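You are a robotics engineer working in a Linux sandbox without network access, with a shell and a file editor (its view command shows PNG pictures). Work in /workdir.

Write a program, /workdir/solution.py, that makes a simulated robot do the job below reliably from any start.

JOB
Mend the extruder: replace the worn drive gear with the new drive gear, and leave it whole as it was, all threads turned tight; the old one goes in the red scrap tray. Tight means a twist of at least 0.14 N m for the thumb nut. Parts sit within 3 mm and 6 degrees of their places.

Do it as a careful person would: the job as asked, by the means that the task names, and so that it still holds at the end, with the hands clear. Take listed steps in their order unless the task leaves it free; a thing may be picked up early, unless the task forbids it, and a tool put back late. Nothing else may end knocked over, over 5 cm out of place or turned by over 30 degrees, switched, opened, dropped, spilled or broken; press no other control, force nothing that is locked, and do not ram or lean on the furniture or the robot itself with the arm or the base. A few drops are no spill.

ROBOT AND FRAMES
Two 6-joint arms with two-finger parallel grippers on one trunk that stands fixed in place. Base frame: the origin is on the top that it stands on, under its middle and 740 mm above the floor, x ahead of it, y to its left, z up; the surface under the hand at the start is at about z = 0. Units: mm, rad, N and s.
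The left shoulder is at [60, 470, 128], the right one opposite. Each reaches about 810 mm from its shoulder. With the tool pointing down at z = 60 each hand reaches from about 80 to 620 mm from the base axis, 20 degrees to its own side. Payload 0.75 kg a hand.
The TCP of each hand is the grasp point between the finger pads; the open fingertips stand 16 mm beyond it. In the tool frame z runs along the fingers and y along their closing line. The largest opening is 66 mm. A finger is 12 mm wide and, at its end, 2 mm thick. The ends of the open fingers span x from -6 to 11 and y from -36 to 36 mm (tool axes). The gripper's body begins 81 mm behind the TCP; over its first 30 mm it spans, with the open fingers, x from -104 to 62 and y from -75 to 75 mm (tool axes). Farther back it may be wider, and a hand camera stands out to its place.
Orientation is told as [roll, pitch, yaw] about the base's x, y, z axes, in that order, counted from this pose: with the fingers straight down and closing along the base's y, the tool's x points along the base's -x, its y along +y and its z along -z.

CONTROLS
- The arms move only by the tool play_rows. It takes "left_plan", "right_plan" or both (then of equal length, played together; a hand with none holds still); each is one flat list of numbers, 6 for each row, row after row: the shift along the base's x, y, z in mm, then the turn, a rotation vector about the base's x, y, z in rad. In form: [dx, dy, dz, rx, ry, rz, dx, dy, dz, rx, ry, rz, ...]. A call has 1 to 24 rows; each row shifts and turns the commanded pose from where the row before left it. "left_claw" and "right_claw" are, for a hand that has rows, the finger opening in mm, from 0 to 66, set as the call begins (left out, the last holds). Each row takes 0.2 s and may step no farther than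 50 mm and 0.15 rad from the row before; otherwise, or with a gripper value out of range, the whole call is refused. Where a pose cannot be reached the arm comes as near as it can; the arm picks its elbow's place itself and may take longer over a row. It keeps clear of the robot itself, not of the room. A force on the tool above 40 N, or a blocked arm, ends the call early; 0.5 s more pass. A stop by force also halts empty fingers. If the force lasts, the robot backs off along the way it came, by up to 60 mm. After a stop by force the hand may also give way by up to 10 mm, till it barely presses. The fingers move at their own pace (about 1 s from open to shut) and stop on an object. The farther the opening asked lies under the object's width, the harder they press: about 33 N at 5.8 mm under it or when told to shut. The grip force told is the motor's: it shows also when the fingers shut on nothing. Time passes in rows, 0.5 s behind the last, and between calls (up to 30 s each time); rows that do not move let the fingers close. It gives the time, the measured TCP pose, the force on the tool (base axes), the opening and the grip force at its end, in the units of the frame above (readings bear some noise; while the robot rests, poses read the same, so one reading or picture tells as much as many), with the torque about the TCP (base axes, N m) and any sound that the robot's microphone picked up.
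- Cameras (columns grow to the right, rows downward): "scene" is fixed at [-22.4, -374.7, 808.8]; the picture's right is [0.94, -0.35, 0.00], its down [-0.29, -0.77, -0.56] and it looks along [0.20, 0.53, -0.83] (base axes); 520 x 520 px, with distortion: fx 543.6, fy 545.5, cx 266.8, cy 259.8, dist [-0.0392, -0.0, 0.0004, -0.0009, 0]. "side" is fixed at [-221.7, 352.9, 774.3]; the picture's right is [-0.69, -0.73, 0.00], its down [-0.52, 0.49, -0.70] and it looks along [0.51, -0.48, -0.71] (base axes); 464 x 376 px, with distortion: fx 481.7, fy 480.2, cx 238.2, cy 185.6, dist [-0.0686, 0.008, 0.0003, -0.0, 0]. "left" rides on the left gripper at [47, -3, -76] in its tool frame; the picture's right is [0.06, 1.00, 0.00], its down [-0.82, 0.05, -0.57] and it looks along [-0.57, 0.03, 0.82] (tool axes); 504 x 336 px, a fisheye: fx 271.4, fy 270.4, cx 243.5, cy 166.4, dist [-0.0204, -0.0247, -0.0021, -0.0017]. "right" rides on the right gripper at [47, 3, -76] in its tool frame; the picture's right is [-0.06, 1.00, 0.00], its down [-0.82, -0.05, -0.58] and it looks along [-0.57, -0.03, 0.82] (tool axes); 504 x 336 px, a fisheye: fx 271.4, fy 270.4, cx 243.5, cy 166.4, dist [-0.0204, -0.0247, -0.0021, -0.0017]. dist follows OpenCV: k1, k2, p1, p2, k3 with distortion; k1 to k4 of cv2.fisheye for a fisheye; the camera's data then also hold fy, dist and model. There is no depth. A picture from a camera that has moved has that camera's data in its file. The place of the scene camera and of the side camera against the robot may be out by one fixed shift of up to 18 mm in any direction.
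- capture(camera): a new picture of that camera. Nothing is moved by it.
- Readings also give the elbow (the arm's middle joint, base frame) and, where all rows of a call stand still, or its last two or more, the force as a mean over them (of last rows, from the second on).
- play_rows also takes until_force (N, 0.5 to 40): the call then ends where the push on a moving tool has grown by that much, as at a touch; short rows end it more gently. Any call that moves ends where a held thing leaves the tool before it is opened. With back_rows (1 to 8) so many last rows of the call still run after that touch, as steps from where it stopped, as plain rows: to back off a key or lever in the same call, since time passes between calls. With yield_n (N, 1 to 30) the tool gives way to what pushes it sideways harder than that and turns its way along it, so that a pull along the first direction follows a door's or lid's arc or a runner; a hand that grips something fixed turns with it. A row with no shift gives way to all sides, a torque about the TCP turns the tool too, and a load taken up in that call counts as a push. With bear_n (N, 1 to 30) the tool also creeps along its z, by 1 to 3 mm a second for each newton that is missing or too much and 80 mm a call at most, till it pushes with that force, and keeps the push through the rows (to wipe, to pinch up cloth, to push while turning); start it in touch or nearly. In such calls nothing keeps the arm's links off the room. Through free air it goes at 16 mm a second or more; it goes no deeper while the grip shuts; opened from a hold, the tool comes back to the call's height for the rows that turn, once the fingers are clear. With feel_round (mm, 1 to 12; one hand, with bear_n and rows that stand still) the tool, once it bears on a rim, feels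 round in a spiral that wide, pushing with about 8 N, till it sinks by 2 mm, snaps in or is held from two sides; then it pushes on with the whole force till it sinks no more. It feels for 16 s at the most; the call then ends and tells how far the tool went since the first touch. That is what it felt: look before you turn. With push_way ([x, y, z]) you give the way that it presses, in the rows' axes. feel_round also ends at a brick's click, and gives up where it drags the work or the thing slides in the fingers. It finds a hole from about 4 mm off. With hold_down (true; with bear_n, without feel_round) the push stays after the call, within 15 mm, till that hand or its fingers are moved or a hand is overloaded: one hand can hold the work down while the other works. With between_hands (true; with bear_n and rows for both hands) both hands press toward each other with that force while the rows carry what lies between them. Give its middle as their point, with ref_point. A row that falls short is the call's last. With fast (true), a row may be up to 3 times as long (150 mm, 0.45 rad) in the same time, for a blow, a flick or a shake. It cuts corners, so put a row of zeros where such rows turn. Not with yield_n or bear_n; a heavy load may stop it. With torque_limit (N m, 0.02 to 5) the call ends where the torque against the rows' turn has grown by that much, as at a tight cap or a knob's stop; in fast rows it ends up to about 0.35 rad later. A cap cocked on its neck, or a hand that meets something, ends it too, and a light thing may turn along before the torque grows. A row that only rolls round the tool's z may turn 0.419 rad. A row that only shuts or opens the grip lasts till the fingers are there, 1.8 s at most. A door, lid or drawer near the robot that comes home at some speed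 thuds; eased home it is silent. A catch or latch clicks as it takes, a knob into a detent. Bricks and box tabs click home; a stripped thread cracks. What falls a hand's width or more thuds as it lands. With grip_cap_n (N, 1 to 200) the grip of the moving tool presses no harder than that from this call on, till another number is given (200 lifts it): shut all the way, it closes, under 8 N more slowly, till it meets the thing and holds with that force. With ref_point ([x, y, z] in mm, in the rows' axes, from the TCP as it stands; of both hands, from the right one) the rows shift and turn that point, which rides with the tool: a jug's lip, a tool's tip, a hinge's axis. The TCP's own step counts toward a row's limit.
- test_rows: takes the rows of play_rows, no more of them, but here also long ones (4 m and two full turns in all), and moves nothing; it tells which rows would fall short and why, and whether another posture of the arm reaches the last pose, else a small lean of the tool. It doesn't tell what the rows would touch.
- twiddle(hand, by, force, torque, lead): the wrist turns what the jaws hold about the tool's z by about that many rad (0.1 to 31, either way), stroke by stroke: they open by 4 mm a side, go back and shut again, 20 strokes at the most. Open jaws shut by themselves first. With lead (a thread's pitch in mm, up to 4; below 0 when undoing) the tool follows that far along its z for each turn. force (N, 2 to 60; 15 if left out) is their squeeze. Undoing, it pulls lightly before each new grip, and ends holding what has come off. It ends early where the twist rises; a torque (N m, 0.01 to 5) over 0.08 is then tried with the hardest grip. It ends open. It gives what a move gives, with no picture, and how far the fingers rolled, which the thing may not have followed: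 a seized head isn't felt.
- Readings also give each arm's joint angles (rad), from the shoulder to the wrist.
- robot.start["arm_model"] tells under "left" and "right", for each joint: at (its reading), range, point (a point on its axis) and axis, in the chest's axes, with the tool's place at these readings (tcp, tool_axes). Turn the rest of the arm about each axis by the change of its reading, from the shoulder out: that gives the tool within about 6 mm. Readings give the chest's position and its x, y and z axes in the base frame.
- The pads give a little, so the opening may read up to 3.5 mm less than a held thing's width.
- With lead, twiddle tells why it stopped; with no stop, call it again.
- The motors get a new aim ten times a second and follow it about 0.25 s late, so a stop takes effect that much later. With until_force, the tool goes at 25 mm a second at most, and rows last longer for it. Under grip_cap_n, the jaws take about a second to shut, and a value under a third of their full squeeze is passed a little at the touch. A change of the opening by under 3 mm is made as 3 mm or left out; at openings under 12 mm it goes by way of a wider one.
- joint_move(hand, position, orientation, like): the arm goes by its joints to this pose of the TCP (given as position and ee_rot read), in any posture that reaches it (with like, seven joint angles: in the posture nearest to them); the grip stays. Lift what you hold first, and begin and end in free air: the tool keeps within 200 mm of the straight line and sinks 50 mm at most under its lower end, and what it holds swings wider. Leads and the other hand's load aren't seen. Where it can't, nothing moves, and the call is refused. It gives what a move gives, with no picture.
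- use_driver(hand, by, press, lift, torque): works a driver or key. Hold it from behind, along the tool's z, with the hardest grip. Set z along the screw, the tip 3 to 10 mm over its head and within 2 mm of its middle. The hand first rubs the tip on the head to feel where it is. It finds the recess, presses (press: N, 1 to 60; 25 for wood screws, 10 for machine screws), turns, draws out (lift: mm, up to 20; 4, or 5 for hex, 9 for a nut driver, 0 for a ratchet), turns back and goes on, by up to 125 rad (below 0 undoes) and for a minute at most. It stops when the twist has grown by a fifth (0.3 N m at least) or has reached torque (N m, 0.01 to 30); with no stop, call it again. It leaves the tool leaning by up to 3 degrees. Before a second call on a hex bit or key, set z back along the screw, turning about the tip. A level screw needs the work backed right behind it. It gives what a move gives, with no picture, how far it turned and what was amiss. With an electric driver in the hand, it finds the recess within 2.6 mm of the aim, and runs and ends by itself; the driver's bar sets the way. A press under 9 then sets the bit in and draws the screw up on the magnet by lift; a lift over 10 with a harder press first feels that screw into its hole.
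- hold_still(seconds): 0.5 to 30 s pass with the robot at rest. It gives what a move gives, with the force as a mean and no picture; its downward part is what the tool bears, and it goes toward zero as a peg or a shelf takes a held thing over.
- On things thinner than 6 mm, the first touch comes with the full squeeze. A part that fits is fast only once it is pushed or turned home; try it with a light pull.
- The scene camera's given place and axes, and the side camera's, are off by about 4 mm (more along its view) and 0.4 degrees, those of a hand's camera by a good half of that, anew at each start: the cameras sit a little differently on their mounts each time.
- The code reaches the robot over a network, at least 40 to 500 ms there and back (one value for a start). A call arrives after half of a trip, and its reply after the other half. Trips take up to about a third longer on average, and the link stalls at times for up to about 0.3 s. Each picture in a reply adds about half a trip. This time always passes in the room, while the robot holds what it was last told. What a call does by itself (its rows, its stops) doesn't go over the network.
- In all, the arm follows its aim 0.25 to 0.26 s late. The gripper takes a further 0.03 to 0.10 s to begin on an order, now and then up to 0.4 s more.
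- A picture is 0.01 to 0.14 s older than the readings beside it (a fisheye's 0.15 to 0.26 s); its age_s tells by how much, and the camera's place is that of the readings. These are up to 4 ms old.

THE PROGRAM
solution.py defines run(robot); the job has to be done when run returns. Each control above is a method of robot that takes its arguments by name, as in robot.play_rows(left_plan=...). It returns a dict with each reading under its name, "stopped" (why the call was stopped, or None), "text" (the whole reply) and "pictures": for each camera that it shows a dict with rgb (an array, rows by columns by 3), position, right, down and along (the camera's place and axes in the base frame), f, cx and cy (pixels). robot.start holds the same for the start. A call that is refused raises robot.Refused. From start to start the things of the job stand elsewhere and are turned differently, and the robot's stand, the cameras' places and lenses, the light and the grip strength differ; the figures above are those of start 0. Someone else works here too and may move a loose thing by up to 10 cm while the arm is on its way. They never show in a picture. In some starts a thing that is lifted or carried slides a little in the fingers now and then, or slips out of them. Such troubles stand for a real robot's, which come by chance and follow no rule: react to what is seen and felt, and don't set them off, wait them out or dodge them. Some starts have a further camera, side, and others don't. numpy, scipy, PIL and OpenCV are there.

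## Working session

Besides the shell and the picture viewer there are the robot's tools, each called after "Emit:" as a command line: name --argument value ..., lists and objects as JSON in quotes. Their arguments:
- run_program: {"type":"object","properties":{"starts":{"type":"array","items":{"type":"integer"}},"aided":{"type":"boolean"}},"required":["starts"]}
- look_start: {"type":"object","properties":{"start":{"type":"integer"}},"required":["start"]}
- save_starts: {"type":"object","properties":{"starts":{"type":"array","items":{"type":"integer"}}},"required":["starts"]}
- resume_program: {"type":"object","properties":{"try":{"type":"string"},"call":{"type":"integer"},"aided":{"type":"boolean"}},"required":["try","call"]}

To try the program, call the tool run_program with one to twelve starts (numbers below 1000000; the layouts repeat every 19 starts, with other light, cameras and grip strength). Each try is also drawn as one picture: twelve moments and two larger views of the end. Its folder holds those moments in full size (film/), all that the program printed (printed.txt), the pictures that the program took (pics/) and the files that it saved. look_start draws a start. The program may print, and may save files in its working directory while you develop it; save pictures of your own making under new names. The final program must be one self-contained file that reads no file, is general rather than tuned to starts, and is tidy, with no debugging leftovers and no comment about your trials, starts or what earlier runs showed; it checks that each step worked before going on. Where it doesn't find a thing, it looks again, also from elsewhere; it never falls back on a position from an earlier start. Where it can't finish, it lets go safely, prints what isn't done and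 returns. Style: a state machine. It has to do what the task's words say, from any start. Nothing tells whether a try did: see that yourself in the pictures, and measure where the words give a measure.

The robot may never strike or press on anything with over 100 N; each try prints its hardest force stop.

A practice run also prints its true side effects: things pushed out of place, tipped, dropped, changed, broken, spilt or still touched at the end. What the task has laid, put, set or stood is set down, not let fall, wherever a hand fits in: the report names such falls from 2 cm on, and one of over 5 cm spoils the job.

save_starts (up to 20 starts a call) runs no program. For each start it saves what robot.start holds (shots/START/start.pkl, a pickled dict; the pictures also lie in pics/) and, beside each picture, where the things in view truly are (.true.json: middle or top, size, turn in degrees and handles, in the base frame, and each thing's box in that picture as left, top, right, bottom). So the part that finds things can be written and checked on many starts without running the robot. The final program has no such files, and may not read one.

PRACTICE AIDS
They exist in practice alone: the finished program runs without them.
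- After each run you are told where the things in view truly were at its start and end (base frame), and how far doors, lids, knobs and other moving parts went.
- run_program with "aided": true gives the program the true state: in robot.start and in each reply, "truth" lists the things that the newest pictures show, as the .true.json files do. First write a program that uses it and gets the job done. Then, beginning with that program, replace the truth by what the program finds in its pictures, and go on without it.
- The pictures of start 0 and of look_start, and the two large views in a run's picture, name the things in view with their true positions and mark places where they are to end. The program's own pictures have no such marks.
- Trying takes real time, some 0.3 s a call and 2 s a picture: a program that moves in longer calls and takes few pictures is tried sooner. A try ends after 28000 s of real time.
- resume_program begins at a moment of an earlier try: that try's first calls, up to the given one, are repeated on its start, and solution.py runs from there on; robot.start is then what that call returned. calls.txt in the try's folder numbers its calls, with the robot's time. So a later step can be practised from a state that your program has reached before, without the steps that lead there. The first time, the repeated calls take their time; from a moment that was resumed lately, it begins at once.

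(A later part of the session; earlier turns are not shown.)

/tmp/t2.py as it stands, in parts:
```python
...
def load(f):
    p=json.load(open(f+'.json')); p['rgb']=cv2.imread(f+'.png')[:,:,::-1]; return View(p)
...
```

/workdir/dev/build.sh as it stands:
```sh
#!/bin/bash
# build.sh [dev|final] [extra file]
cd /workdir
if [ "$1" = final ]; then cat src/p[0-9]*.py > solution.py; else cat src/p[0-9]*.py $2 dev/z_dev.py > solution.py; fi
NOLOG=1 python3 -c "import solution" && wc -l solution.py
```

```bash
cd /workdir; dev/build.sh final; awk 'length>120' solution.py | wc -l; grep -n "truth\|open(\|pickle\|print(" solution.py; cp solution.py /tmp/final_041.py; python3 -m pyflakes solution.py 2>&1 | head
```

```text
2120 solution.py
0
1660:        print("The new gear is fitted, the extruder is whole and tight, and the worn gear lies in the tray.")
1694:        print("Not done: %s. Last trouble: %s." % (", ".join(items), (["too many steps"] + self.troubles)[-1]))
python3.13: No module named pyflakes
```

Emit:
run_program --starts '[300,301,302,303,304,305,306,307,308,309,310,311]' --aided false

```text
start 300: the program ran to its end; ended at 1540 s after 964 calls; force stops 0; side effects: none; picture: runs/041_start300/film.png
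truly, at the start (base frame, mm): new drive gear middle [344.0, 153.0, 9.0], turned 80.0 degrees; heat sink middle [255.0, 30.0, 58.0], turned -90.0 degrees; spacer middle [275.0, 10.0, 69.0], turned -90.0 degrees; spacer middle [235.0, 50.0, 69.0], turned -90.0 degrees; cooling fan middle [255.0, 30.0, 80.0], turned -90.0 degrees; thumb nut middle [275.0, 10.0, 93.0], turned -90.0 degrees; thumb nut middle [235.0, 50.0, 93.0], turned -90.0 degrees; red scrap tray top [342.0, -106.0, 4.0], turned -117.0 degrees; scrap tray middle [342.0, -106.0, 14.0], turned -117.0 degrees; extruder leaflet middle [560.0, 62.0, 133.0], turned -82.0 degrees
truly, at the end (base frame, mm): new drive gear middle [255.0, 30.0, 40.0], turned 107.0 degrees; heat sink middle [255.0, 29.0, 58.0], turned -90.0 degrees; spacer middle [235.0, 50.0, 69.0], turned -90.0 degrees; cooling fan middle [255.0, 30.0, 80.0], turned -90.0 degrees; thumb nut middle [275.0, 10.0, 93.0], turned 75.0 degrees; thumb nut middle [235.0, 50.0, 93.0], turned 75.0 degrees; worn drive gear middle [340.0, -105.0, 13.0], turned -72.0 degrees; red scrap tray top [342.0, -106.0, 4.0], turned -117.0 degrees; scrap tray middle [342.0, -106.0, 14.0], turned -117.0 degrees; extruder leaflet middle [560.0, 62.0, 133.0], turned -82.0 degrees
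The new gear is fitted, the extruder is whole and tight, and the worn gear lies in the tray.

start 301: the program ran to its end; ended at 1623 s after 1000 calls; force stops 0; side effects: none; picture: runs/041_start301/film.png
truly, at the start (base frame, mm): new drive gear middle [325.0, 180.0, 9.0], turned -139.0 degrees; heat sink middle [255.0, -20.0, 58.0], turned -90.0 degrees; spacer middle [275.0, -40.0, 69.0], turned -90.0 degrees; spacer middle [235.0, 0.0, 69.0], turned -90.0 degrees; cooling fan middle [255.0, -20.0, 80.0], turned -90.0 degrees; thumb nut middle [275.0, -40.0, 93.0], turned -90.0 degrees; thumb nut middle [235.0, 0.0, 93.0], turned -90.0 degrees; red scrap tray top [235.0, -164.0, 4.0], turned 60.0 degrees; extruder leaflet middle [491.0, 24.0, 133.0], turned -83.0 degrees; scrap tray middle [235.0, -164.0, 14.0], turned 60.0 degrees
truly, at the end (base frame, mm): new drive gear middle [255.0, -20.0, 40.0], turned -113.0 degrees; heat sink middle [256.0, -19.0, 58.0], turned -90.0 degrees; spacer middle [276.0, -40.0, 69.0], turned -65.0 degrees; spacer middle [235.0, 1.0, 69.0], turned -93.0 degrees; cooling fan middle [256.0, -19.0, 80.0], turned -90.0 degrees; thumb nut middle [275.0, -40.0, 93.0], turned 121.0 degrees; thumb nut middle [235.0, 0.0, 93.0], turned 122.0 degrees; worn drive gear middle [236.0, -162.0, 13.0], turned -72.0 degrees; red scrap tray top [235.0, -164.0, 4.0], turned 60.0 degrees; scrap tray middle [235.0, -164.0, 14.0], turned 60.0 degrees; extruder leaflet middle [491.0, 24.0, 133.0], turned -83.0 degrees
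The new gear is fitted, the extruder is whole and tight, and the worn gear lies in the tray.

start 302: the program ran to its end; ended at 1304 s after 930 calls; force stops 0; side effects: none; picture: runs/041_start302/film.png
truly, at the start (base frame, mm): new drive gear middle [152.0, 47.0, 9.0], turned 113.0 degrees; heat sink middle [255.0, 80.0, 58.0], turned -90.0 degrees; spacer middle [275.0, 60.0, 69.0], turned -90.0 degrees; spacer middle [235.0, 100.0, 69.0], turned -90.0 degrees; cooling fan middle [255.0, 80.0, 80.0], turned -90.0 degrees; thumb nut middle [275.0, 60.0, 93.0], turned -90.0 degrees; thumb nut middle [235.0, 100.0, 93.0], turned -90.0 degrees; worn drive gear middle [255.0, 80.0, 40.0], turned -90.0 degrees; red scrap tray top [213.0, -46.0, 4.0], turned 66.0 degrees; scrap tray middle [213.0, -46.0, 14.0], turned 66.0 degrees; extruder leaflet middle [583.0, 117.0, 133.0], turned -90.0 degrees; oil can middle [650.0, -220.0, 93.0], turned -70.0 degrees
truly, at the end (base frame, mm): new drive gear middle [255.0, 80.0, 40.0], turned 125.0 degrees; heat sink middle [256.0, 80.0, 58.0], turned -90.0 degrees; spacer middle [275.0, 59.0, 69.0], turned -90.0 degrees; spacer middle [236.0, 99.0, 69.0], turned -91.0 degrees; cooling fan middle [255.0, 79.0, 80.0], turned -90.0 degrees; thumb nut middle [275.0, 60.0, 93.0], turned 68.0 degrees; thumb nut middle [235.0, 100.0, 93.0], turned 73.0 degrees; worn drive gear middle [213.0, -48.0, 13.0], turned -74.0 degrees; red scrap tray top [213.0, -47.0, 4.0], turned 66.0 degrees; scrap tray middle [213.0, -47.0, 14.0], turned 66.0 degrees; spider abdomen middle [274.0, -694.0, 54.0], turned 0.0 degrees; extruder leaflet middle [583.0, 117.0, 133.0], turned -90.0 degrees
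The new gear is fitted, the extruder is whole and tight, and the worn gear lies in the tray.

start 303: the program ran to its end; ended at 1501 s after 962 calls; force stops 0; side effects: none; picture: runs/041_start303/film.png
truly, at the start (base frame, mm): new drive gear middle [230.0, 28.0, 9.0], turned -5.0 degrees; heat sink middle [155.0, 80.0, 58.0], turned -90.0 degrees; spacer middle [175.0, 60.0, 69.0], turned -90.0 degrees; cooling fan middle [155.0, 80.0, 80.0], turned -90.0 degrees; thumb nut middle [175.0, 60.0, 93.0], turned -90.0 degrees; thumb nut middle [135.0, 100.0, 93.0], turned -90.0 degrees; worn drive gear middle [155.0, 80.0, 40.0], turned -90.0 degrees; red scrap tray top [141.0, -121.0, 4.0], turned -149.0 degrees; extruder leaflet middle [404.0, 203.0, 133.0], turned -91.0 degrees; scrap tray middle [141.0, -121.0, 14.0], turned -149.0 degrees; oil can middle [550.0, -220.0, 93.0], turned -70.0 degrees
truly, at the end (base frame, mm): new drive gear middle [155.0, 80.0, 40.0], turned 23.0 degrees; heat sink middle [156.0, 79.0, 58.0], turned -90.0 degrees; spacer middle [175.0, 59.0, 69.0], turned -89.0 degrees; spacer middle [135.0, 100.0, 69.0], turned -90.0 degrees; cooling fan middle [154.0, 80.0, 80.0], turned -90.0 degrees; thumb nut middle [175.0, 60.0, 93.0], turned 111.0 degrees; thumb nut middle [135.0, 100.0, 93.0], turned 116.0 degrees; worn drive gear middle [140.0, -124.0, 13.0], turned -20.0 degrees; red scrap tray top [141.0, -121.0, 4.0], turned -149.0 degrees; extruder leaflet middle [404.0, 203.0, 133.0], turned -91.0 degrees; scrap tray middle [141.0, -121.0, 14.0], turned -149.0 degrees; oil can middle [550.0, -220.0, 93.0], turned -70.0 degrees; spider abdomen middle [174.0, -694.0, 54.0], turned 0.0 degrees
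The new gear is fitted, the extruder is whole and tight, and the worn gear lies in the tray.

start 304: the program ran to its end; ended at 1926 s after 1170 calls; force stops 0; side effects: none; picture: runs/041_start304/film.png
truly, at the start (base frame, mm): new drive gear middle [245.0, 106.0, 9.0], turned -60.0 degrees; heat sink middle [155.0, -20.0, 58.0], turned -90.0 degrees; spacer middle [175.0, -40.0, 69.0], turned -90.0 degrees; spacer middle [135.0, 0.0, 69.0], turned -90.0 degrees; cooling fan middle [155.0, -20.0, 80.0], turned -90.0 degrees; thumb nut middle [175.0, -40.0, 93.0], turned -90.0 degrees; thumb nut middle [135.0, 0.0, 93.0], turned -90.0 degrees; red scrap tray top [246.0, -87.0, 4.0], turned -38.0 degrees; scrap tray middle [246.0, -87.0, 14.0], turned -38.0 degrees; extruder leaflet middle [452.0, 64.0, 133.0], turned -84.0 degrees; oil can middle [550.0, -320.0, 93.0], turned -70.0 degrees
truly, at the end (base frame, mm): new drive gear middle [155.0, -20.0, 40.0], turned 7.0 degrees; heat sink middle [156.0, -20.0, 58.0], turned -90.0 degrees; spacer middle [175.0, -40.0, 69.0], turned -90.0 degrees; spacer middle [136.0, -1.0, 69.0], turned -89.0 degrees; cooling fan middle [154.0, -21.0, 80.0], turned -90.0 degrees; thumb nut middle [175.0, -40.0, 93.0], turned 122.0 degrees; thumb nut middle [135.0, 0.0, 93.0], turned -136.0 degrees; worn drive gear middle [246.0, -90.0, 13.0], turned -132.0 degrees; red scrap tray top [246.0, -87.0, 4.0], turned -38.0 degrees; scrap tray middle [246.0, -87.0, 14.0], turned -38.0 degrees; extruder leaflet middle [452.0, 64.0, 133.0], turned -84.0 degrees; oil can middle [550.0, -320.0, 93.0], turned -70.0 degrees
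The new gear is fitted, the extruder is whole and tight, and the worn gear lies in the tray.

start 305: the program ran to its end; ended at 1558 s after 925 calls; force stops 0; side effects: none; picture: runs/041_start305/film.png
truly, at the start (base frame, mm): new drive gear middle [339.0, 45.0, 9.0], turned -137.0 degrees; heat sink middle [255.0, 30.0, 58.0], turned -90.0 degrees; spacer middle [275.0, 10.0, 69.0], turned -90.0 degrees; spacer middle [235.0, 50.0, 69.0], turned -90.0 degrees; cooling fan middle [255.0, 30.0, 80.0], turned -90.0 degrees; thumb nut middle [275.0, 10.0, 93.0], turned -90.0 degrees; thumb nut middle [235.0, 50.0, 93.0], turned -90.0 degrees; red scrap tray top [134.0, -49.0, 4.0], turned -120.0 degrees; scrap tray middle [134.0, -49.0, 14.0], turned -120.0 degrees; extruder leaflet middle [509.0, 111.0, 133.0], turned -80.0 degrees; oil can middle [650.0, -270.0, 93.0], turned -70.0 degrees
truly, at the end (base frame, mm): new drive gear middle [255.0, 30.0, 40.0], turned -93.0 degrees; heat sink middle [256.0, 30.0, 58.0], turned -90.0 degrees; spacer middle [235.0, 50.0, 69.0], turned -87.0 degrees; cooling fan middle [255.0, 30.0, 80.0], turned -90.0 degrees; thumb nut middle [275.0, 10.0, 93.0], turned 73.0 degrees; thumb nut middle [235.0, 50.0, 93.0], turned 70.0 degrees; worn drive gear middle [132.0, -50.0, 13.0], turned -76.0 degrees; red scrap tray top [134.0, -50.0, 4.0], turned -120.0 degrees; scrap tray middle [134.0, -50.0, 14.0], turned -120.0 degrees; extruder leaflet middle [509.0, 111.0, 133.0], turned -80.0 degrees
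The new gear is fitted, the extruder is whole and tight, and the worn gear lies in the tray.

start 306: the program ran to its end; ended at 1490 s after 949 calls; force stops 0; side effects: none; picture: runs/041_start306/film.png
truly, at the start (base frame, mm): new drive gear middle [98.0, -105.0, 9.0], turned -117.0 degrees; heat sink middle [255.0, -20.0, 58.0], turned -90.0 degrees; spacer middle [275.0, -40.0, 69.0], turned -90.0 degrees; spacer middle [235.0, 0.0, 69.0], turned -90.0 degrees; cooling fan middle [255.0, -20.0, 80.0], turned -90.0 degrees; thumb nut middle [275.0, -40.0, 93.0], turned -90.0 degrees; thumb nut middle [235.0, 0.0, 93.0], turned -90.0 degrees; red scrap tray top [368.0, -98.0, 4.0], turned -103.0 degrees; scrap tray middle [368.0, -98.0, 14.0], turned -103.0 degrees; extruder leaflet middle [543.0, 37.0, 133.0], turned -87.0 degrees; oil can middle [650.0, -320.0, 93.0], turned -70.0 degrees
truly, at the end (base frame, mm): new drive gear middle [255.0, -20.0, 40.0], turned -59.0 degrees; heat sink middle [256.0, -19.0, 58.0], turned -90.0 degrees; spacer middle [276.0, -40.0, 69.0], turned -92.0 degrees; spacer middle [235.0, 1.0, 69.0], turned -90.0 degrees; cooling fan middle [256.0, -19.0, 80.0], turned -90.0 degrees; thumb nut middle [275.0, -40.0, 93.0], turned 160.0 degrees; thumb nut middle [235.0, 0.0, 93.0], turned 124.0 degrees; worn drive gear middle [370.0, -97.0, 13.0], turned -70.0 degrees; red scrap tray top [368.0, -98.0, 4.0], turned -103.0 degrees; scrap tray middle [368.0, -98.0, 14.0], turned -103.0 degrees
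The new gear is fitted, the extruder is whole and tight, and the worn gear lies in the tray.

start 307: the program ran to its end; ended at 1759 s after 973 calls; force stops 0; side effects: none; picture: runs/041_start307/film.png
truly, at the start (base frame, mm): new drive gear middle [304.0, 50.0, 9.0], turned 67.0 degrees; heat sink middle [155.0, 80.0, 58.0], turned -90.0 degrees; spacer middle [175.0, 60.0, 69.0], turned -90.0 degrees; spacer middle [135.0, 100.0, 69.0], turned -90.0 degrees; cooling fan middle [155.0, 80.0, 80.0], turned -90.0 degrees; thumb nut middle [175.0, 60.0, 93.0], turned -90.0 degrees; thumb nut middle [135.0, 100.0, 93.0], turned -90.0 degrees; red scrap tray top [161.0, -61.0, 4.0], turned 30.0 degrees; scrap tray middle [161.0, -61.0, 14.0], turned 30.0 degrees; extruder leaflet middle [473.0, 109.0, 133.0], turned -82.0 degrees; oil can middle [550.0, -220.0, 93.0], turned -70.0 degrees
truly, at the end (base frame, mm): new drive gear middle [155.0, 80.0, 40.0], turned 95.0 degrees; heat sink middle [156.0, 79.0, 58.0], turned -90.0 degrees; spacer middle [136.0, 99.0, 69.0], turned -90.0 degrees; cooling fan middle [156.0, 79.0, 80.0], turned -90.0 degrees; thumb nut middle [175.0, 60.0, 93.0], turned 104.0 degrees; thumb nut middle [135.0, 100.0, 93.0], turned 108.0 degrees; worn drive gear middle [163.0, -60.0, 13.0], turned -116.0 degrees; red scrap tray top [161.0, -61.0, 4.0], turned 30.0 degrees; scrap tray middle [161.0, -61.0, 14.0], turned 30.0 degrees; extruder leaflet middle [473.0, 109.0, 133.0], turned -82.0 degrees; oil can middle [550.0, -220.0, 93.0], turned -70.0 degrees; spider abdomen middle [173.0, -694.0, 54.0], turned 0.0 degrees
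The new gear is fitted, the extruder is whole and tight, and the worn gear lies in the tray.

start 308: the program ran to its end; ended at 1573 s after 1034 calls; force stops 0; side effects: none; picture: runs/041_start308/film.png
truly, at the start (base frame, mm): new drive gear middle [307.0, 186.0, 9.0], turned -137.0 degrees; heat sink middle [205.0, 80.0, 58.0], turned -90.0 degrees; spacer middle [225.0, 60.0, 69.0], turned -90.0 degrees; spacer middle [185.0, 100.0, 69.0], turned -90.0 degrees; cooling fan middle [205.0, 80.0, 80.0], turned -90.0 degrees; thumb nut middle [225.0, 60.0, 93.0], turned -90.0 degrees; thumb nut middle [185.0, 100.0, 93.0], turned -90.0 degrees; red scrap tray top [236.0, -62.0, 4.0], turned 145.0 degrees; scrap tray middle [236.0, -62.0, 14.0], turned 145.0 degrees; extruder leaflet middle [487.0, 99.0, 133.0], turned -91.0 degrees; oil can middle [600.0, -220.0, 93.0], turned -70.0 degrees
truly, at the end (base frame, mm): new drive gear middle [205.0, 80.0, 40.0], turned -109.0 degrees; heat sink middle [204.0, 79.0, 58.0], turned -90.0 degrees; spacer middle [185.0, 99.0, 69.0], turned -90.0 degrees; cooling fan middle [205.0, 79.0, 80.0], turned -90.0 degrees; thumb nut middle [225.0, 60.0, 93.0], turned 73.0 degrees; thumb nut middle [185.0, 100.0, 93.0], turned 84.0 degrees; worn drive gear middle [233.0, -63.0, 13.0], turned -136.0 degrees; red scrap tray top [236.0, -62.0, 4.0], turned 145.0 degrees; scrap tray middle [236.0, -62.0, 14.0], turned 145.0 degrees; extruder leaflet middle [487.0, 99.0, 133.0], turned -91.0 degrees; spider abdomen middle [223.0, -694.0, 54.0], turned 0.0 degrees; oil can middle [600.0, -220.0, 93.0], turned -70.0 degrees
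The new gear is fitted, the extruder is whole and tight, and the worn gear lies in the tray.

start 309: the program ran to its end; ended at 1656 s after 979 calls; force stops 0; side effects: none; picture: runs/041_start309/film.png
truly, at the start (base frame, mm): new drive gear middle [279.0, 162.0, 9.0], turned 2.0 degrees; heat sink middle [205.0, 30.0, 58.0], turned -90.0 degrees; spacer middle [225.0, 10.0, 69.0], turned -90.0 degrees; spacer middle [185.0, 50.0, 69.0], turned -90.0 degrees; cooling fan middle [205.0, 30.0, 80.0], turned -90.0 degrees; thumb nut middle [225.0, 10.0, 93.0], turned -90.0 degrees; thumb nut middle [185.0, 50.0, 93.0], turned -90.0 degrees; red scrap tray top [284.0, -148.0, 4.0], turned -78.0 degrees; scrap tray middle [284.0, -148.0, 14.0], turned -78.0 degrees; extruder leaflet middle [481.0, 114.0, 133.0], turned -89.0 degrees; oil can middle [600.0, -270.0, 93.0], turned -70.0 degrees
truly, at the end (base frame, mm): new drive gear middle [205.0, 30.0, 40.0], turned 30.0 degrees; heat sink middle [205.0, 30.0, 58.0], turned -90.0 degrees; spacer middle [225.0, 10.0, 69.0], turned -91.0 degrees; spacer middle [185.0, 49.0, 69.0], turned -59.0 degrees; cooling fan middle [204.0, 31.0, 80.0], turned -90.0 degrees; thumb nut middle [225.0, 10.0, 93.0], turned 91.0 degrees; thumb nut middle [185.0, 50.0, 93.0], turned 123.0 degrees; worn drive gear middle [285.0, -148.0, 13.0], turned -173.0 degrees; red scrap tray top [284.0, -147.0, 4.0], turned -78.0 degrees; scrap tray middle [284.0, -147.0, 14.0], turned -78.0 degrees; extruder leaflet middle [481.0, 114.0, 133.0], turned -89.0 degrees; oil can middle [600.0, -270.0, 93.0], turned -70.0 degrees
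The new gear is fitted, the extruder is whole and tight, and the worn gear lies in the tray.

start 310: the program ran to its end; ended at 1450 s after 971 calls; force stops 0; side effects: none; picture: runs/041_start310/film.png
truly, at the start (base frame, mm): new drive gear middle [103.0, 137.0, 9.0], turned 8.0 degrees; heat sink middle [205.0, 30.0, 58.0], turned -90.0 degrees; spacer middle [225.0, 10.0, 69.0], turned -90.0 degrees; spacer middle [185.0, 50.0, 69.0], turned -90.0 degrees; cooling fan middle [205.0, 30.0, 80.0], turned -90.0 degrees; thumb nut middle [225.0, 10.0, 93.0], turned -90.0 degrees; thumb nut middle [185.0, 50.0, 93.0], turned -90.0 degrees; red scrap tray top [185.0, -152.0, 4.0], turned 38.0 degrees; extruder leaflet middle [482.0, 133.0, 133.0], turned -91.0 degrees; scrap tray middle [185.0, -152.0, 14.0], turned 38.0 degrees; oil can middle [600.0, -270.0, 93.0], turned -70.0 degrees
truly, at the end (base frame, mm): new drive gear middle [205.0, 30.0, 40.0], turned 64.0 degrees; heat sink middle [206.0, 29.0, 58.0], turned -90.0 degrees; spacer middle [225.0, 9.0, 69.0], turned -90.0 degrees; spacer middle [185.0, 49.0, 69.0], turned -90.0 degrees; cooling fan middle [206.0, 29.0, 80.0], turned -90.0 degrees; thumb nut middle [225.0, 10.0, 93.0], turned 97.0 degrees; thumb nut middle [185.0, 50.0, 93.0], turned 107.0 degrees; worn drive gear middle [186.0, -151.0, 13.0], turned -91.0 degrees; red scrap tray top [185.0, -152.0, 4.0], turned 38.0 degrees; scrap tray middle [185.0, -152.0, 14.0], turned 38.0 degrees; extruder leaflet middle [482.0, 133.0, 133.0], turned -91.0 degrees; oil can middle [600.0, -270.0, 93.0], turned -70.0 degrees
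The new gear is fitted, the extruder is whole and tight, and the worn gear lies in the tray.

start 311: the program ran to its end; ended at 1558 s after 968 calls; force stops 0; side effects: none; picture: runs/041_start311/film.png
truly, at the start (base frame, mm): new drive gear middle [92.0, 84.0, 9.0], turned -18.0 degrees; heat sink middle [255.0, 80.0, 58.0], turned -90.0 degrees; spacer middle [275.0, 60.0, 69.0], turned -90.0 degrees; spacer middle [235.0, 100.0, 69.0], turned -90.0 degrees; cooling fan middle [255.0, 80.0, 80.0], turned -90.0 degrees; thumb nut middle [275.0, 60.0, 93.0], turned -90.0 degrees; thumb nut middle [235.0, 100.0, 93.0], turned -90.0 degrees; red scrap tray top [158.0, -23.0, 4.0], turned -99.0 degrees; extruder leaflet middle [469.0, 183.0, 133.0], turned -107.0 degrees; scrap tray middle [158.0, -23.0, 14.0], turned -99.0 degrees; oil can middle [650.0, -220.0, 93.0], turned -70.0 degrees
truly, at the end (base frame, mm): heat sink middle [256.0, 79.0, 58.0], turned -90.0 degrees; spacer middle [275.0, 60.0, 69.0], turned -90.0 degrees; spacer middle [235.0, 100.0, 69.0], turned -90.0 degrees; cooling fan middle [255.0, 81.0, 80.0], turned -90.0 degrees; thumb nut middle [275.0, 60.0, 93.0], turned 74.0 degrees; thumb nut middle [235.0, 100.0, 93.0], turned 73.0 degrees; worn drive gear middle [158.0, -24.0, 13.0], turned -50.0 degrees; red scrap tray top [158.0, -23.0, 4.0], turned -99.0 degrees; extruder leaflet middle [469.0, 183.0, 133.0], turned -107.0 degrees; scrap tray middle [158.0, -23.0, 14.0], turned -99.0 degrees; spider abdomen middle [273.0, -694.0, 54.0], turned 0.0 degrees
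The new gear is fitted, the extruder is whole and tight, and the worn gear lies in the tray.
```

```bash
cd /workdir; cat dev/t_audit.py | head -50; python3 dev/t_audit.py 041_start300:255:30 041_start301:255:-20 041_start302:255:80 041_start303:155:80 041_start304:155:-20 041_start305:255:30 041_start306:255:-20 041_start307:155:80 041_start308:205:80 041_start309:205:30 041_start310:205:30 041_start311:255:80
```

```text
import sys,glob,json,os,cv2,numpy as np
def pics(r):
    out=[]
    for f in glob.glob('/workdir/runs/%s/pics/*.json'%r):
        b=os.path.basename(f)
        if 'true' in b or not ('left' in b or 'right' in b): continue
        d=json.load(open(f)); out.append((int(b.split('_')[0]),f[:-5]+'.png',np.array(d['position']),np.array(d['along'])))
    return sorted(out,key=lambda t:t[0])
if __name__=='__main__':
    ims=[]
    for a in sys.argv[1:]:
        r,x,y=a.split(':'); site=np.array([float(x),float(y)]); P=pics(r)
        low=[i for i,p in enumerate(P) if np.linalg.norm(p[2][:2]-site)<65 and p[2][2]<140]
        p=P[low[-1]+1]
        im=cv2.imread(p[1])[30:170,175:315][::-1,::-1]; im=cv2.resize(np.ascontiguousarray(im),None,fx=1.5,fy=1.5,interpolation=cv2.INTER_CUBIC)
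        cv2.putText(im,r[-3:]+' '+os.path.basename(p[1]),(2,12),0,.4,(0,255,255),1); ims.append(im)
        calls=[l.split() for l in open('/workdir/runs/%s/calls.txt'%r)]
        print(r,len(P),'joint moves',[c[0] for c in calls if c[3]=='joint_move'])
    C=6; ims+=[0*ims[0]]*(-len(ims)%C); cv2.imwrite('/tmp/v.png',np.vstack([np.hstack(ims[i:i+C]) for i in range(0,len(ims),C)]))
041_start300 145 joint moves ['1', '5', '534', '843', '952']
041_start301 147 joint moves ['1', '5', '540', '643', '684', '727', '846', '888', '987']
041_start302 142 joint moves ['1', '5', '697', '808', '918']
041_start303 144 joint moves ['1', '5', '296', '639', '847', '950']
041_start304 161 joint moves ['1', '6', '502', '529', '1000', '1157']
041_start305 139 joint moves ['1', '6', '544', '799', '913']
041_start306 139 joint moves ['1', '5', '508', '606', '655', '696', '814', '936']
041_start307 145 joint moves ['1', '5', '694', '738', '849', '961']
041_start308 160 joint moves ['1', '5', '509', '685', '837', '863', '1022']
041_start309 145 joint moves ['1', '6', '859', '967']
041_start310 145 joint moves ['1', '5', '528', '845', '959']
041_start311 139 joint moves ['1', '5', '844', '956']
```

```bash
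cd /workdir; cat dev/t_audit2.py; ls runs/041_start304 runs/041_start304/film; head -5 runs/041_start304/calls.txt | cut -c1-220
```

```text
import sys,glob,os,cv2,numpy as np
rows=[]
for a in sys.argv[1:]:
    r,c,lo,hi=(a.split(':')+['-3','3'])[:4] if a.count(':')==1 else a.split(':'); c=int(c)
    fs=sorted([f for f in glob.glob('/workdir/runs/%s/pics/*.png'%r) if not os.path.basename(f).startswith('000')],key=lambda f:int(os.path.basename(f).split('_')[0]))
    caps=[int(l.split()[0]) for l in open('/workdir/runs/%s/calls.txt'%r) if l.split()[3]=='capture']
    assert len(caps)==len(fs),(len(caps),len(fs))
    k=sum(x<c for x in caps); row=[]
    for i in range(k+int(lo),k+int(hi)):
        im=cv2.imread(fs[i])[:260,115:375][::-1,::-1]; im=cv2.resize(np.ascontiguousarray(im),None,fx=.8,fy=.8,interpolation=cv2.INTER_AREA)
        cv2.putText(im,'%s c%d %s'%(r[-3:],caps[i],os.path.basename(fs[i])[4]),(2,12),0,.4,(0,255,255),1); row.append(im)
    rows+=row
C=6; rows+=[0*rows[0]]*(-len(rows)%C); cv2.imwrite('/tmp/v.png',np.vstack([np.hstack(rows[i:i+C]) for i in range(0,len(rows),C)]))
runs/041_start304:
calls.txt
film
film.png
pics
printed.txt
solution.py

runs/041_start304/film:
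00_0s.png
01_43s.png
02_95s.png
03_186s.png
04_291s.png
05_457s.png
06_627s.png
07_771s.png
08_949s.png
09_1303s.png
10_1604s.png
11_1926s.png
1 1.0 s joint_move
2 6.7 s play_rows
3 8.1 s play_rows
4 9.4 s hold_still
5 9.7 s capture
```

View /tmp/v.png

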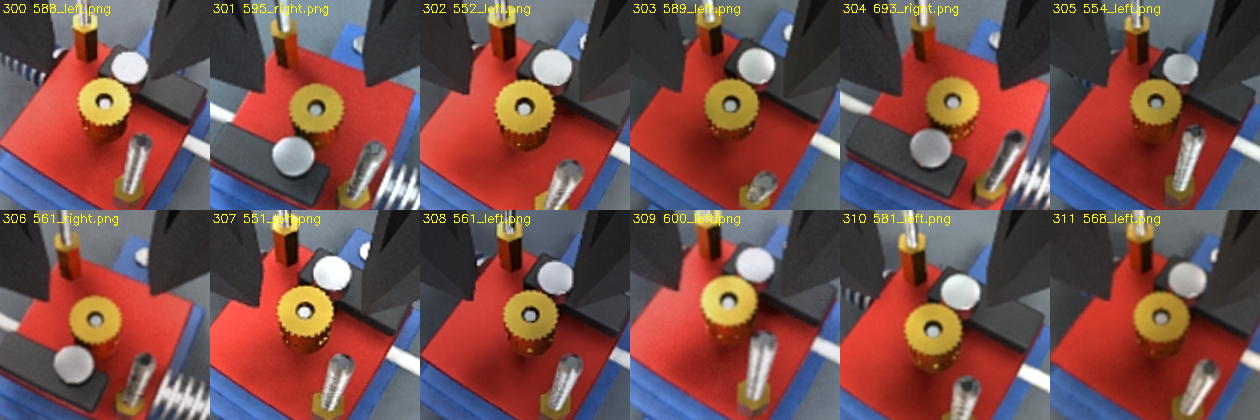

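```bash
cd /workdir; python3 dev/t_audit2.py 041_start303:296 041_start304:502 041_start304:529:-1:5 041_start304:529:5:11 041_start308:863 041_start301:888
```

```text
(no output)
```

View /tmp/v.png

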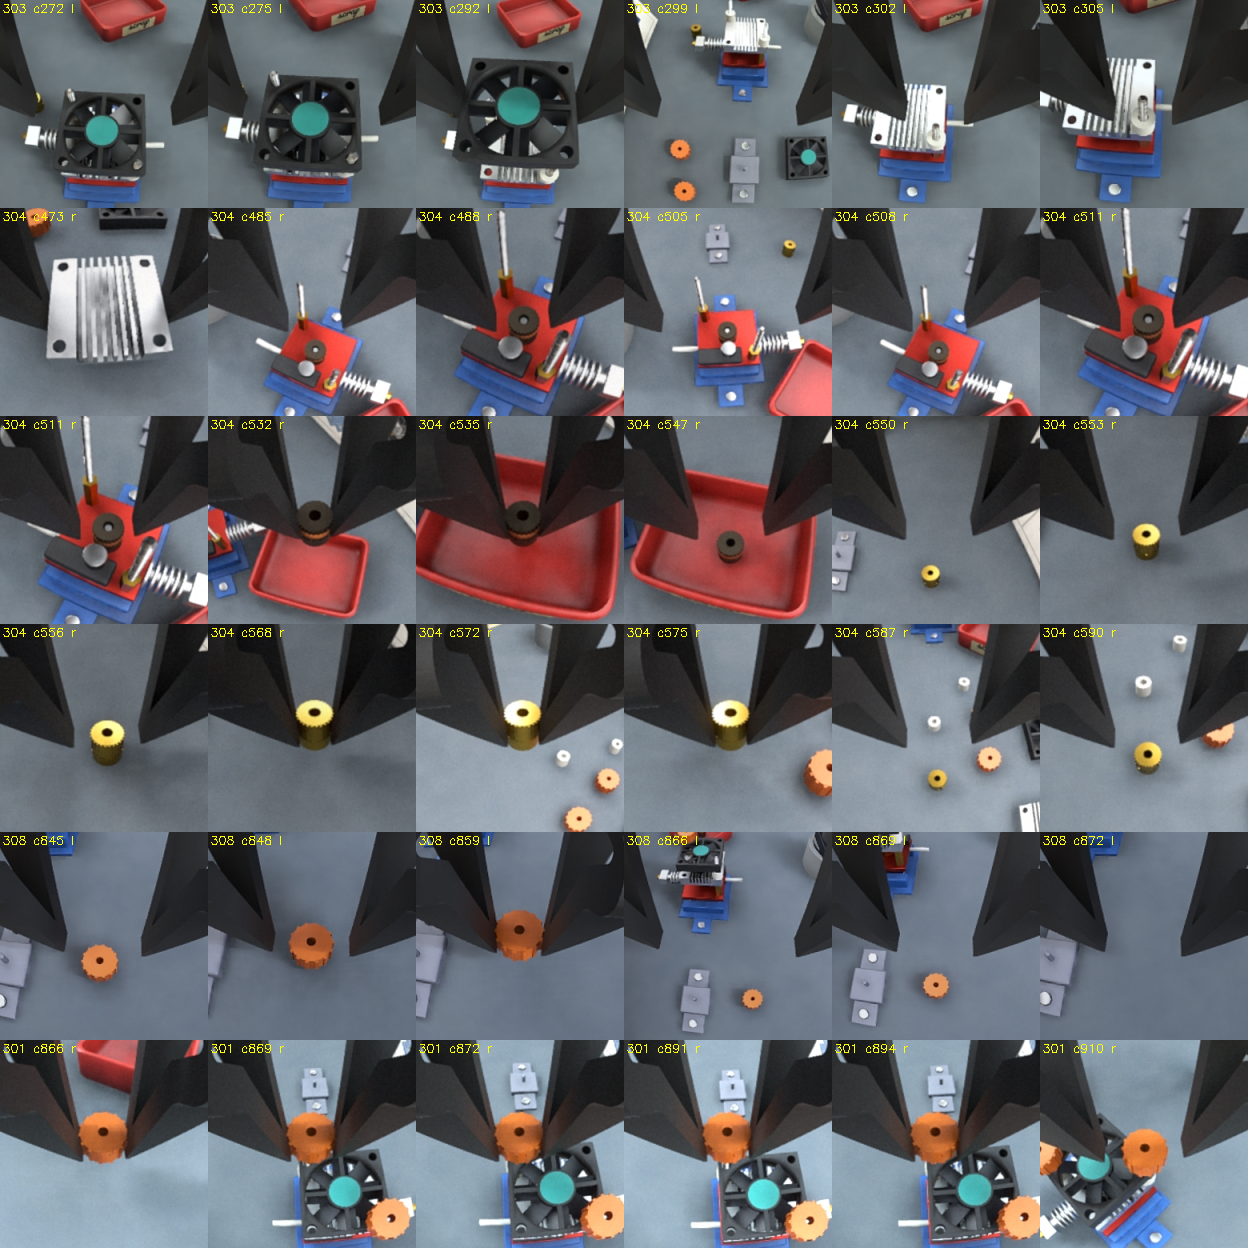

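```bash
cd /workdir; python3 dev/t_audit2.py 041_start300:534:-2:1 041_start301:540:-2:1 041_start301:643:-2:1 041_start301:684:-2:1 041_start301:727:-2:1 041_start302:697:-2:1 041_start303:639:-2:1 041_start305:544:-2:1 041_start306:508:-2:1 041_start306:606:-2:1 041_start306:655:-2:1 041_start306:696:-2:1 041_start307:694:-2:1 041_start307:738:-2:1 041_start308:509:-2:1 041_start308:685:-2:1 041_start310:528:-2:1; cp /tmp/v.png /tmp/v1.png
python3 dev/t_audit2.py 041_start308:863:3:15 041_start304:529:11:29; cp /tmp/v.png /tmp/v2.png
```

```text
(no output)
```

View /tmp/v1.png

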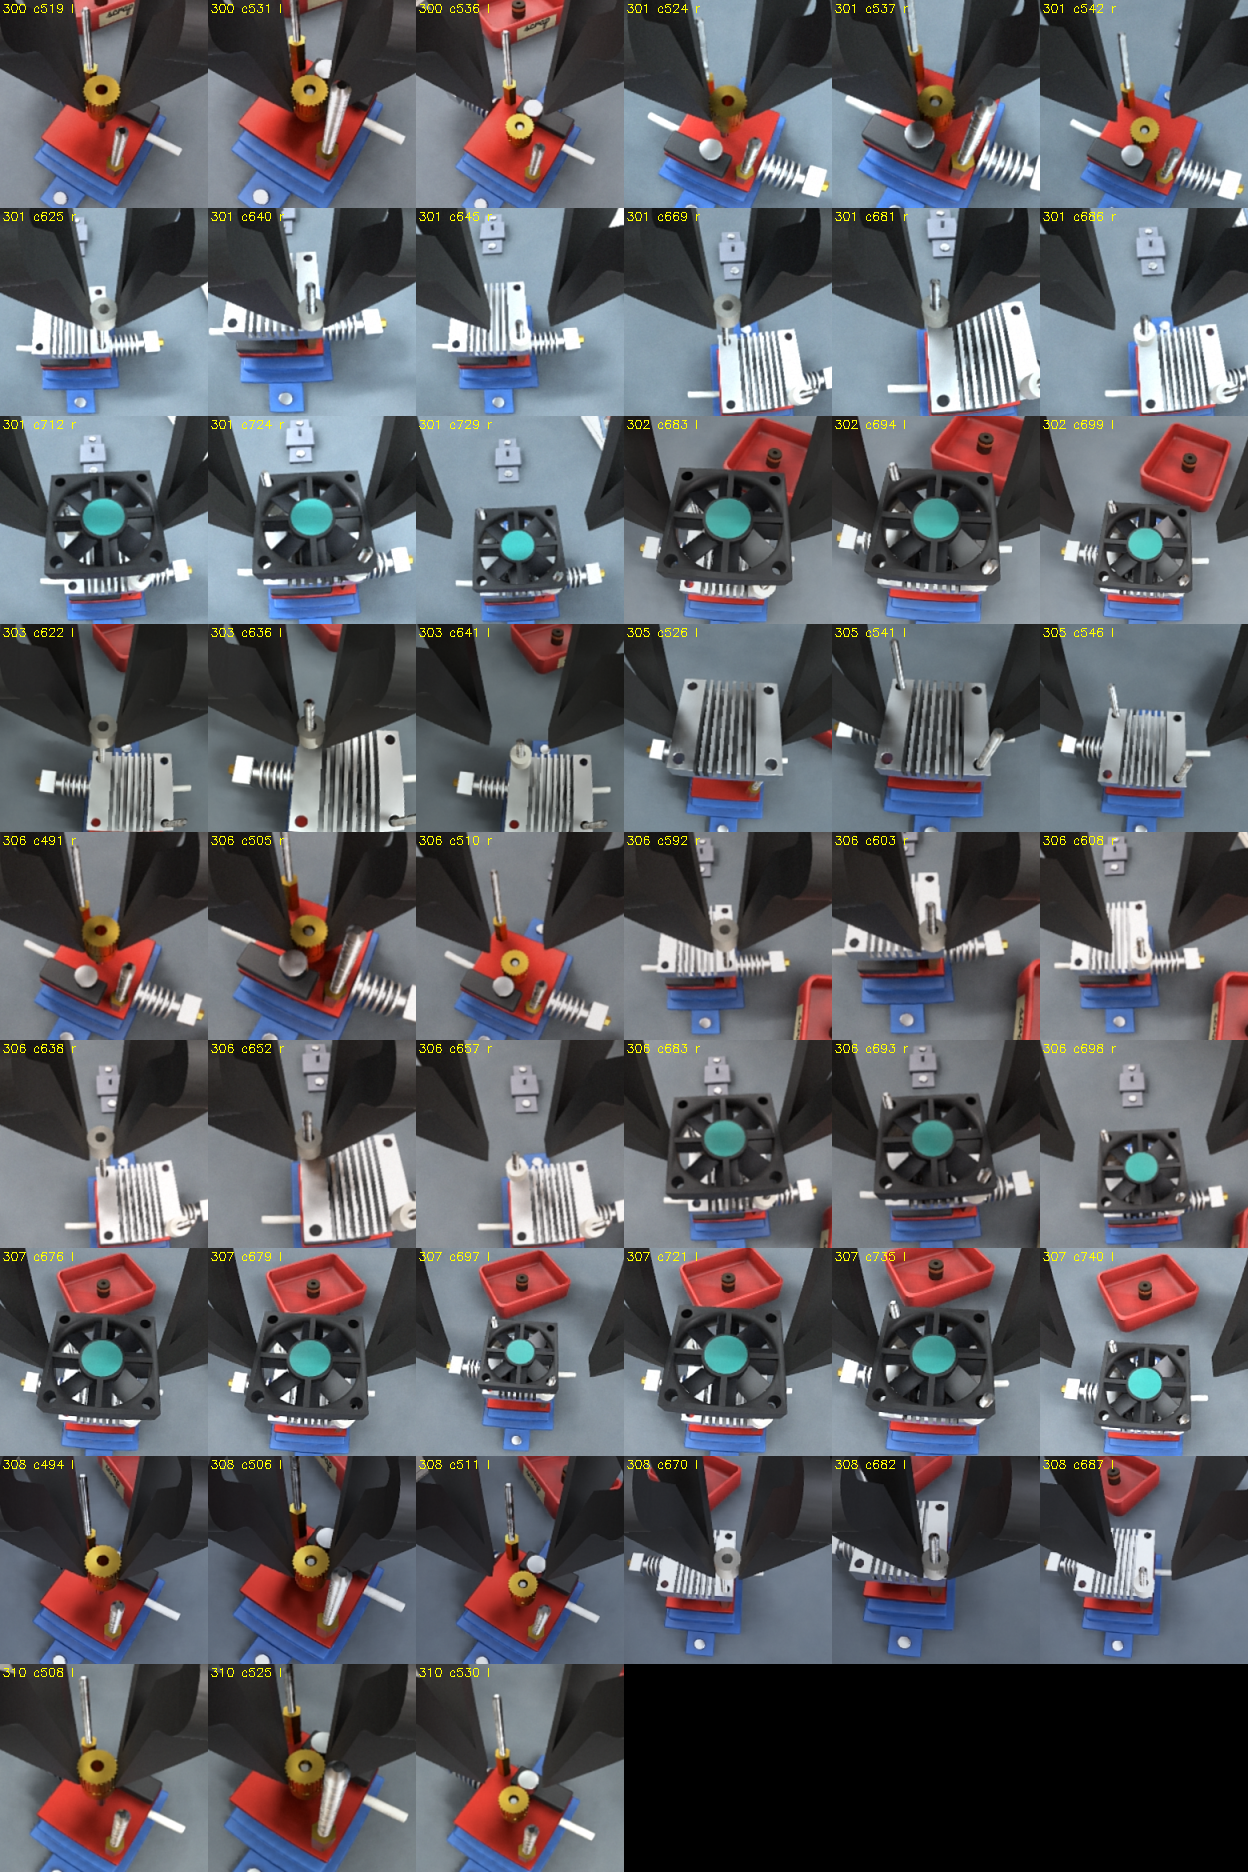

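View /tmp/v2.png

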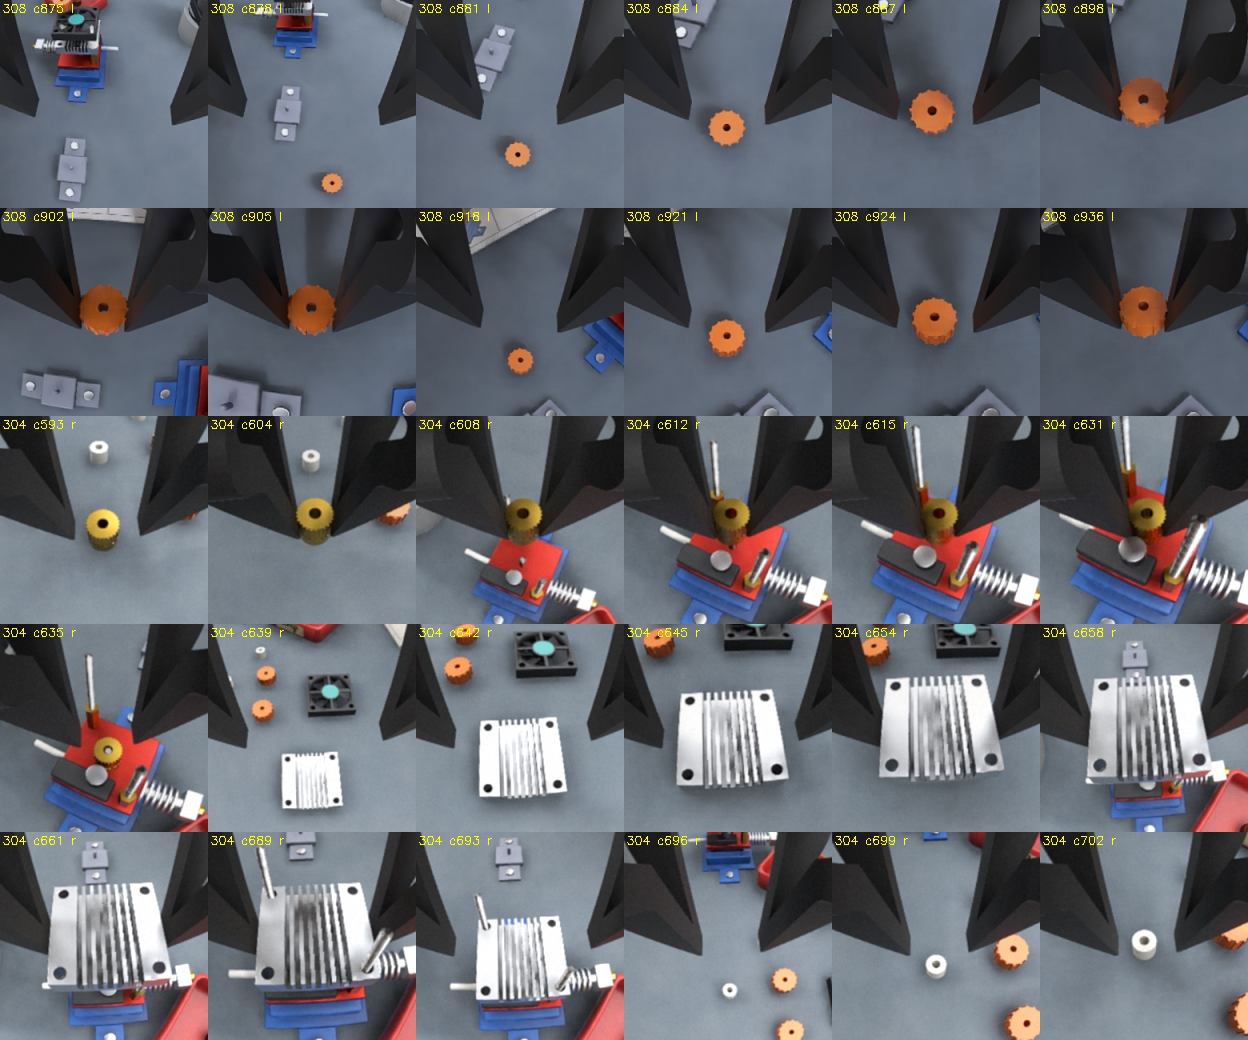

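```bash
cd /workdir; cat > /tmp/sp.py <<'E'
import sys,glob,os,cv2,numpy as np
sys.path.insert(0,'/workdir/dev')
ims=[]
for s in range(300,312):
    r='/workdir/runs/041_start%d'%s
    fs=sorted([f for f in glob.glob(r+'/pics/*.png') if not os.path.basename(f).startswith('000')],key=lambda f:int(os.path.basename(f).split('_')[0]))
    # last picture with the teal hub near and held: walk back to the last before the fan is taken
    def teal(f):
        im=cv2.imread(f).astype(int)[60:140,205:285]; return ((im[...,1]-im[...,2]>45)&(im[...,1]>im[...,0]-25)).sum()
    t=[teal(f) for f in fs]
    half=len(fs)*6//10
    k=next(i for i in range(half,len(fs)) if t[i]>600)
    # nearest earlier picture that is taken over the extruder
    import json
    pos=[np.array(json.load(open(f[:-4]+'.json'))['position']) for f in fs]
    site=pos[-1][:2]
    best=None
    for i in range(k-1,k-12,-1):
        im=cv2.imread(fs[i]).astype(int)[:200,150:340]
        blue=((im[...,0]-im[...,2]>70)).sum(); white=(im.min(axis=2)>150).sum()
        if blue>300 and pos[i][2]<215 and t[i]<30 and white>1500: best=i;break
    best=best or k-3
    im=cv2.imread(fs[best])[:200,140:350][::-1,::-1]; im=cv2.resize(np.ascontiguousarray(im),None,fx=1.4,fy=1.4,interpolation=cv2.INTER_CUBIC)
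    cv2.putText(im,'%d %s'%(s,os.path.basename(fs[best])),(2,12),0,.45,(0,255,255),1); ims.append(im)
cv2.imwrite('/tmp/v.png',np.vstack([np.hstack(ims[i:i+4]) for i in range(0,12,4)]))
E
python3 /tmp/sp.py; cat dev/t_twist.py | head -30; python3 dev/t_twist.py 040 | tail -14; ls dev
```

```text
import glob,re,sys,numpy as np
out=[]
for d in sorted(glob.glob('/workdir/runs/%s_*'%sys.argv[1])):
    fr=[];tw=[];res=[];st=''
    for l in open(d+'/log.txt'):
        m=re.search(r'STATE (\w+)',l)
        if m:
            if st=='screw_on' and m[1]=='check_seat': res.append(min(tw[-2:])-np.mean(fr))
            st=m[1]
        m=re.search(r'roll (\S+) got .*?(\{.*\}).* M \[(.*?)\]',l)
        if m:
            z=float(m[3].split()[2])
            if '0.35' in m[2]: fr.append(abs(z))
            elif m[1]=='0.07': tw.append(z)
    out.append('%s:%s'%(d[-3:],'/'.join('%.2f'%r for r in res)))
print(' '.join(out))
240:0.22/0.23 241:0.24/0.23 242:0.24/0.26 243:0.27/0.22 244:0.24/0.25 245:0.23/0.22 246:0.25/0.25 247:0.23/0.23 252:0.32/0.25 253:0.23/0.22 255:0.27/0.25 257:0.26/0.22
build.sh
cam.py
crops.py
ed.py
exp2.py
exp_base.py
fitfinger.py
fitmodel.py
joint.py
kin.py
lg.sh
lib.py
mont.py
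moved.py
off.py
pics.py
resume.sh
resume2.sh
show.py
states.sh
t_audit.py
t_audit2.py
t_lay.py
t_map.py
t_mount.py
t_park.py
t_spot.py
t_spot2.py
t_survey.py
t_tray.py
t_twist.py
views.py
x_drop.py
x_flip.py
z_dev.py
```

View /tmp/v.png

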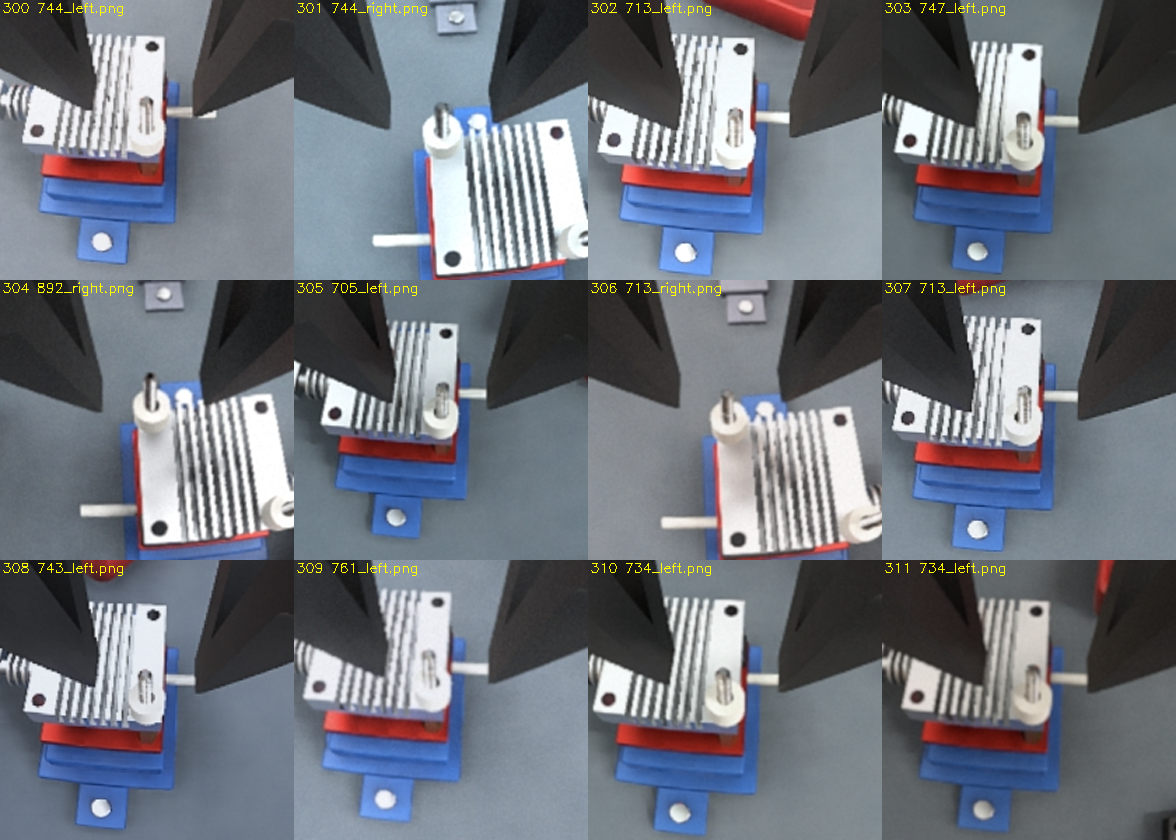

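```bash
cd /workdir; cat > /tmp/sp2.py <<'E'
import glob,os,cv2,numpy as np
ims=[]
for s,n in ((300,744),(305,705),(307,713),(308,743)):
    r='/workdir/runs/041_start%d'%s
    fs=sorted([f for f in glob.glob(r+'/pics/*.png') if not os.path.basename(f).startswith('000')],key=lambda f:int(os.path.basename(f).split('_')[0]))
    k=[os.path.basename(f) for f in fs].index('%d_left.png'%n)
    for i in (k-8,k-7,k-3,k+1):
        im=cv2.imread(fs[i])[:300,100:400][::-1,::-1].copy()
        cv2.putText(im,'%d %s'%(s,os.path.basename(fs[i])),(2,12),0,.45,(0,255,255),1); ims.append(im)
cv2.imwrite('/tmp/v.png',np.vstack([np.hstack(ims[i:i+4]) for i in range(0,16,4)]))
E
python3 /tmp/sp2.py
```

```text
(no output)
```

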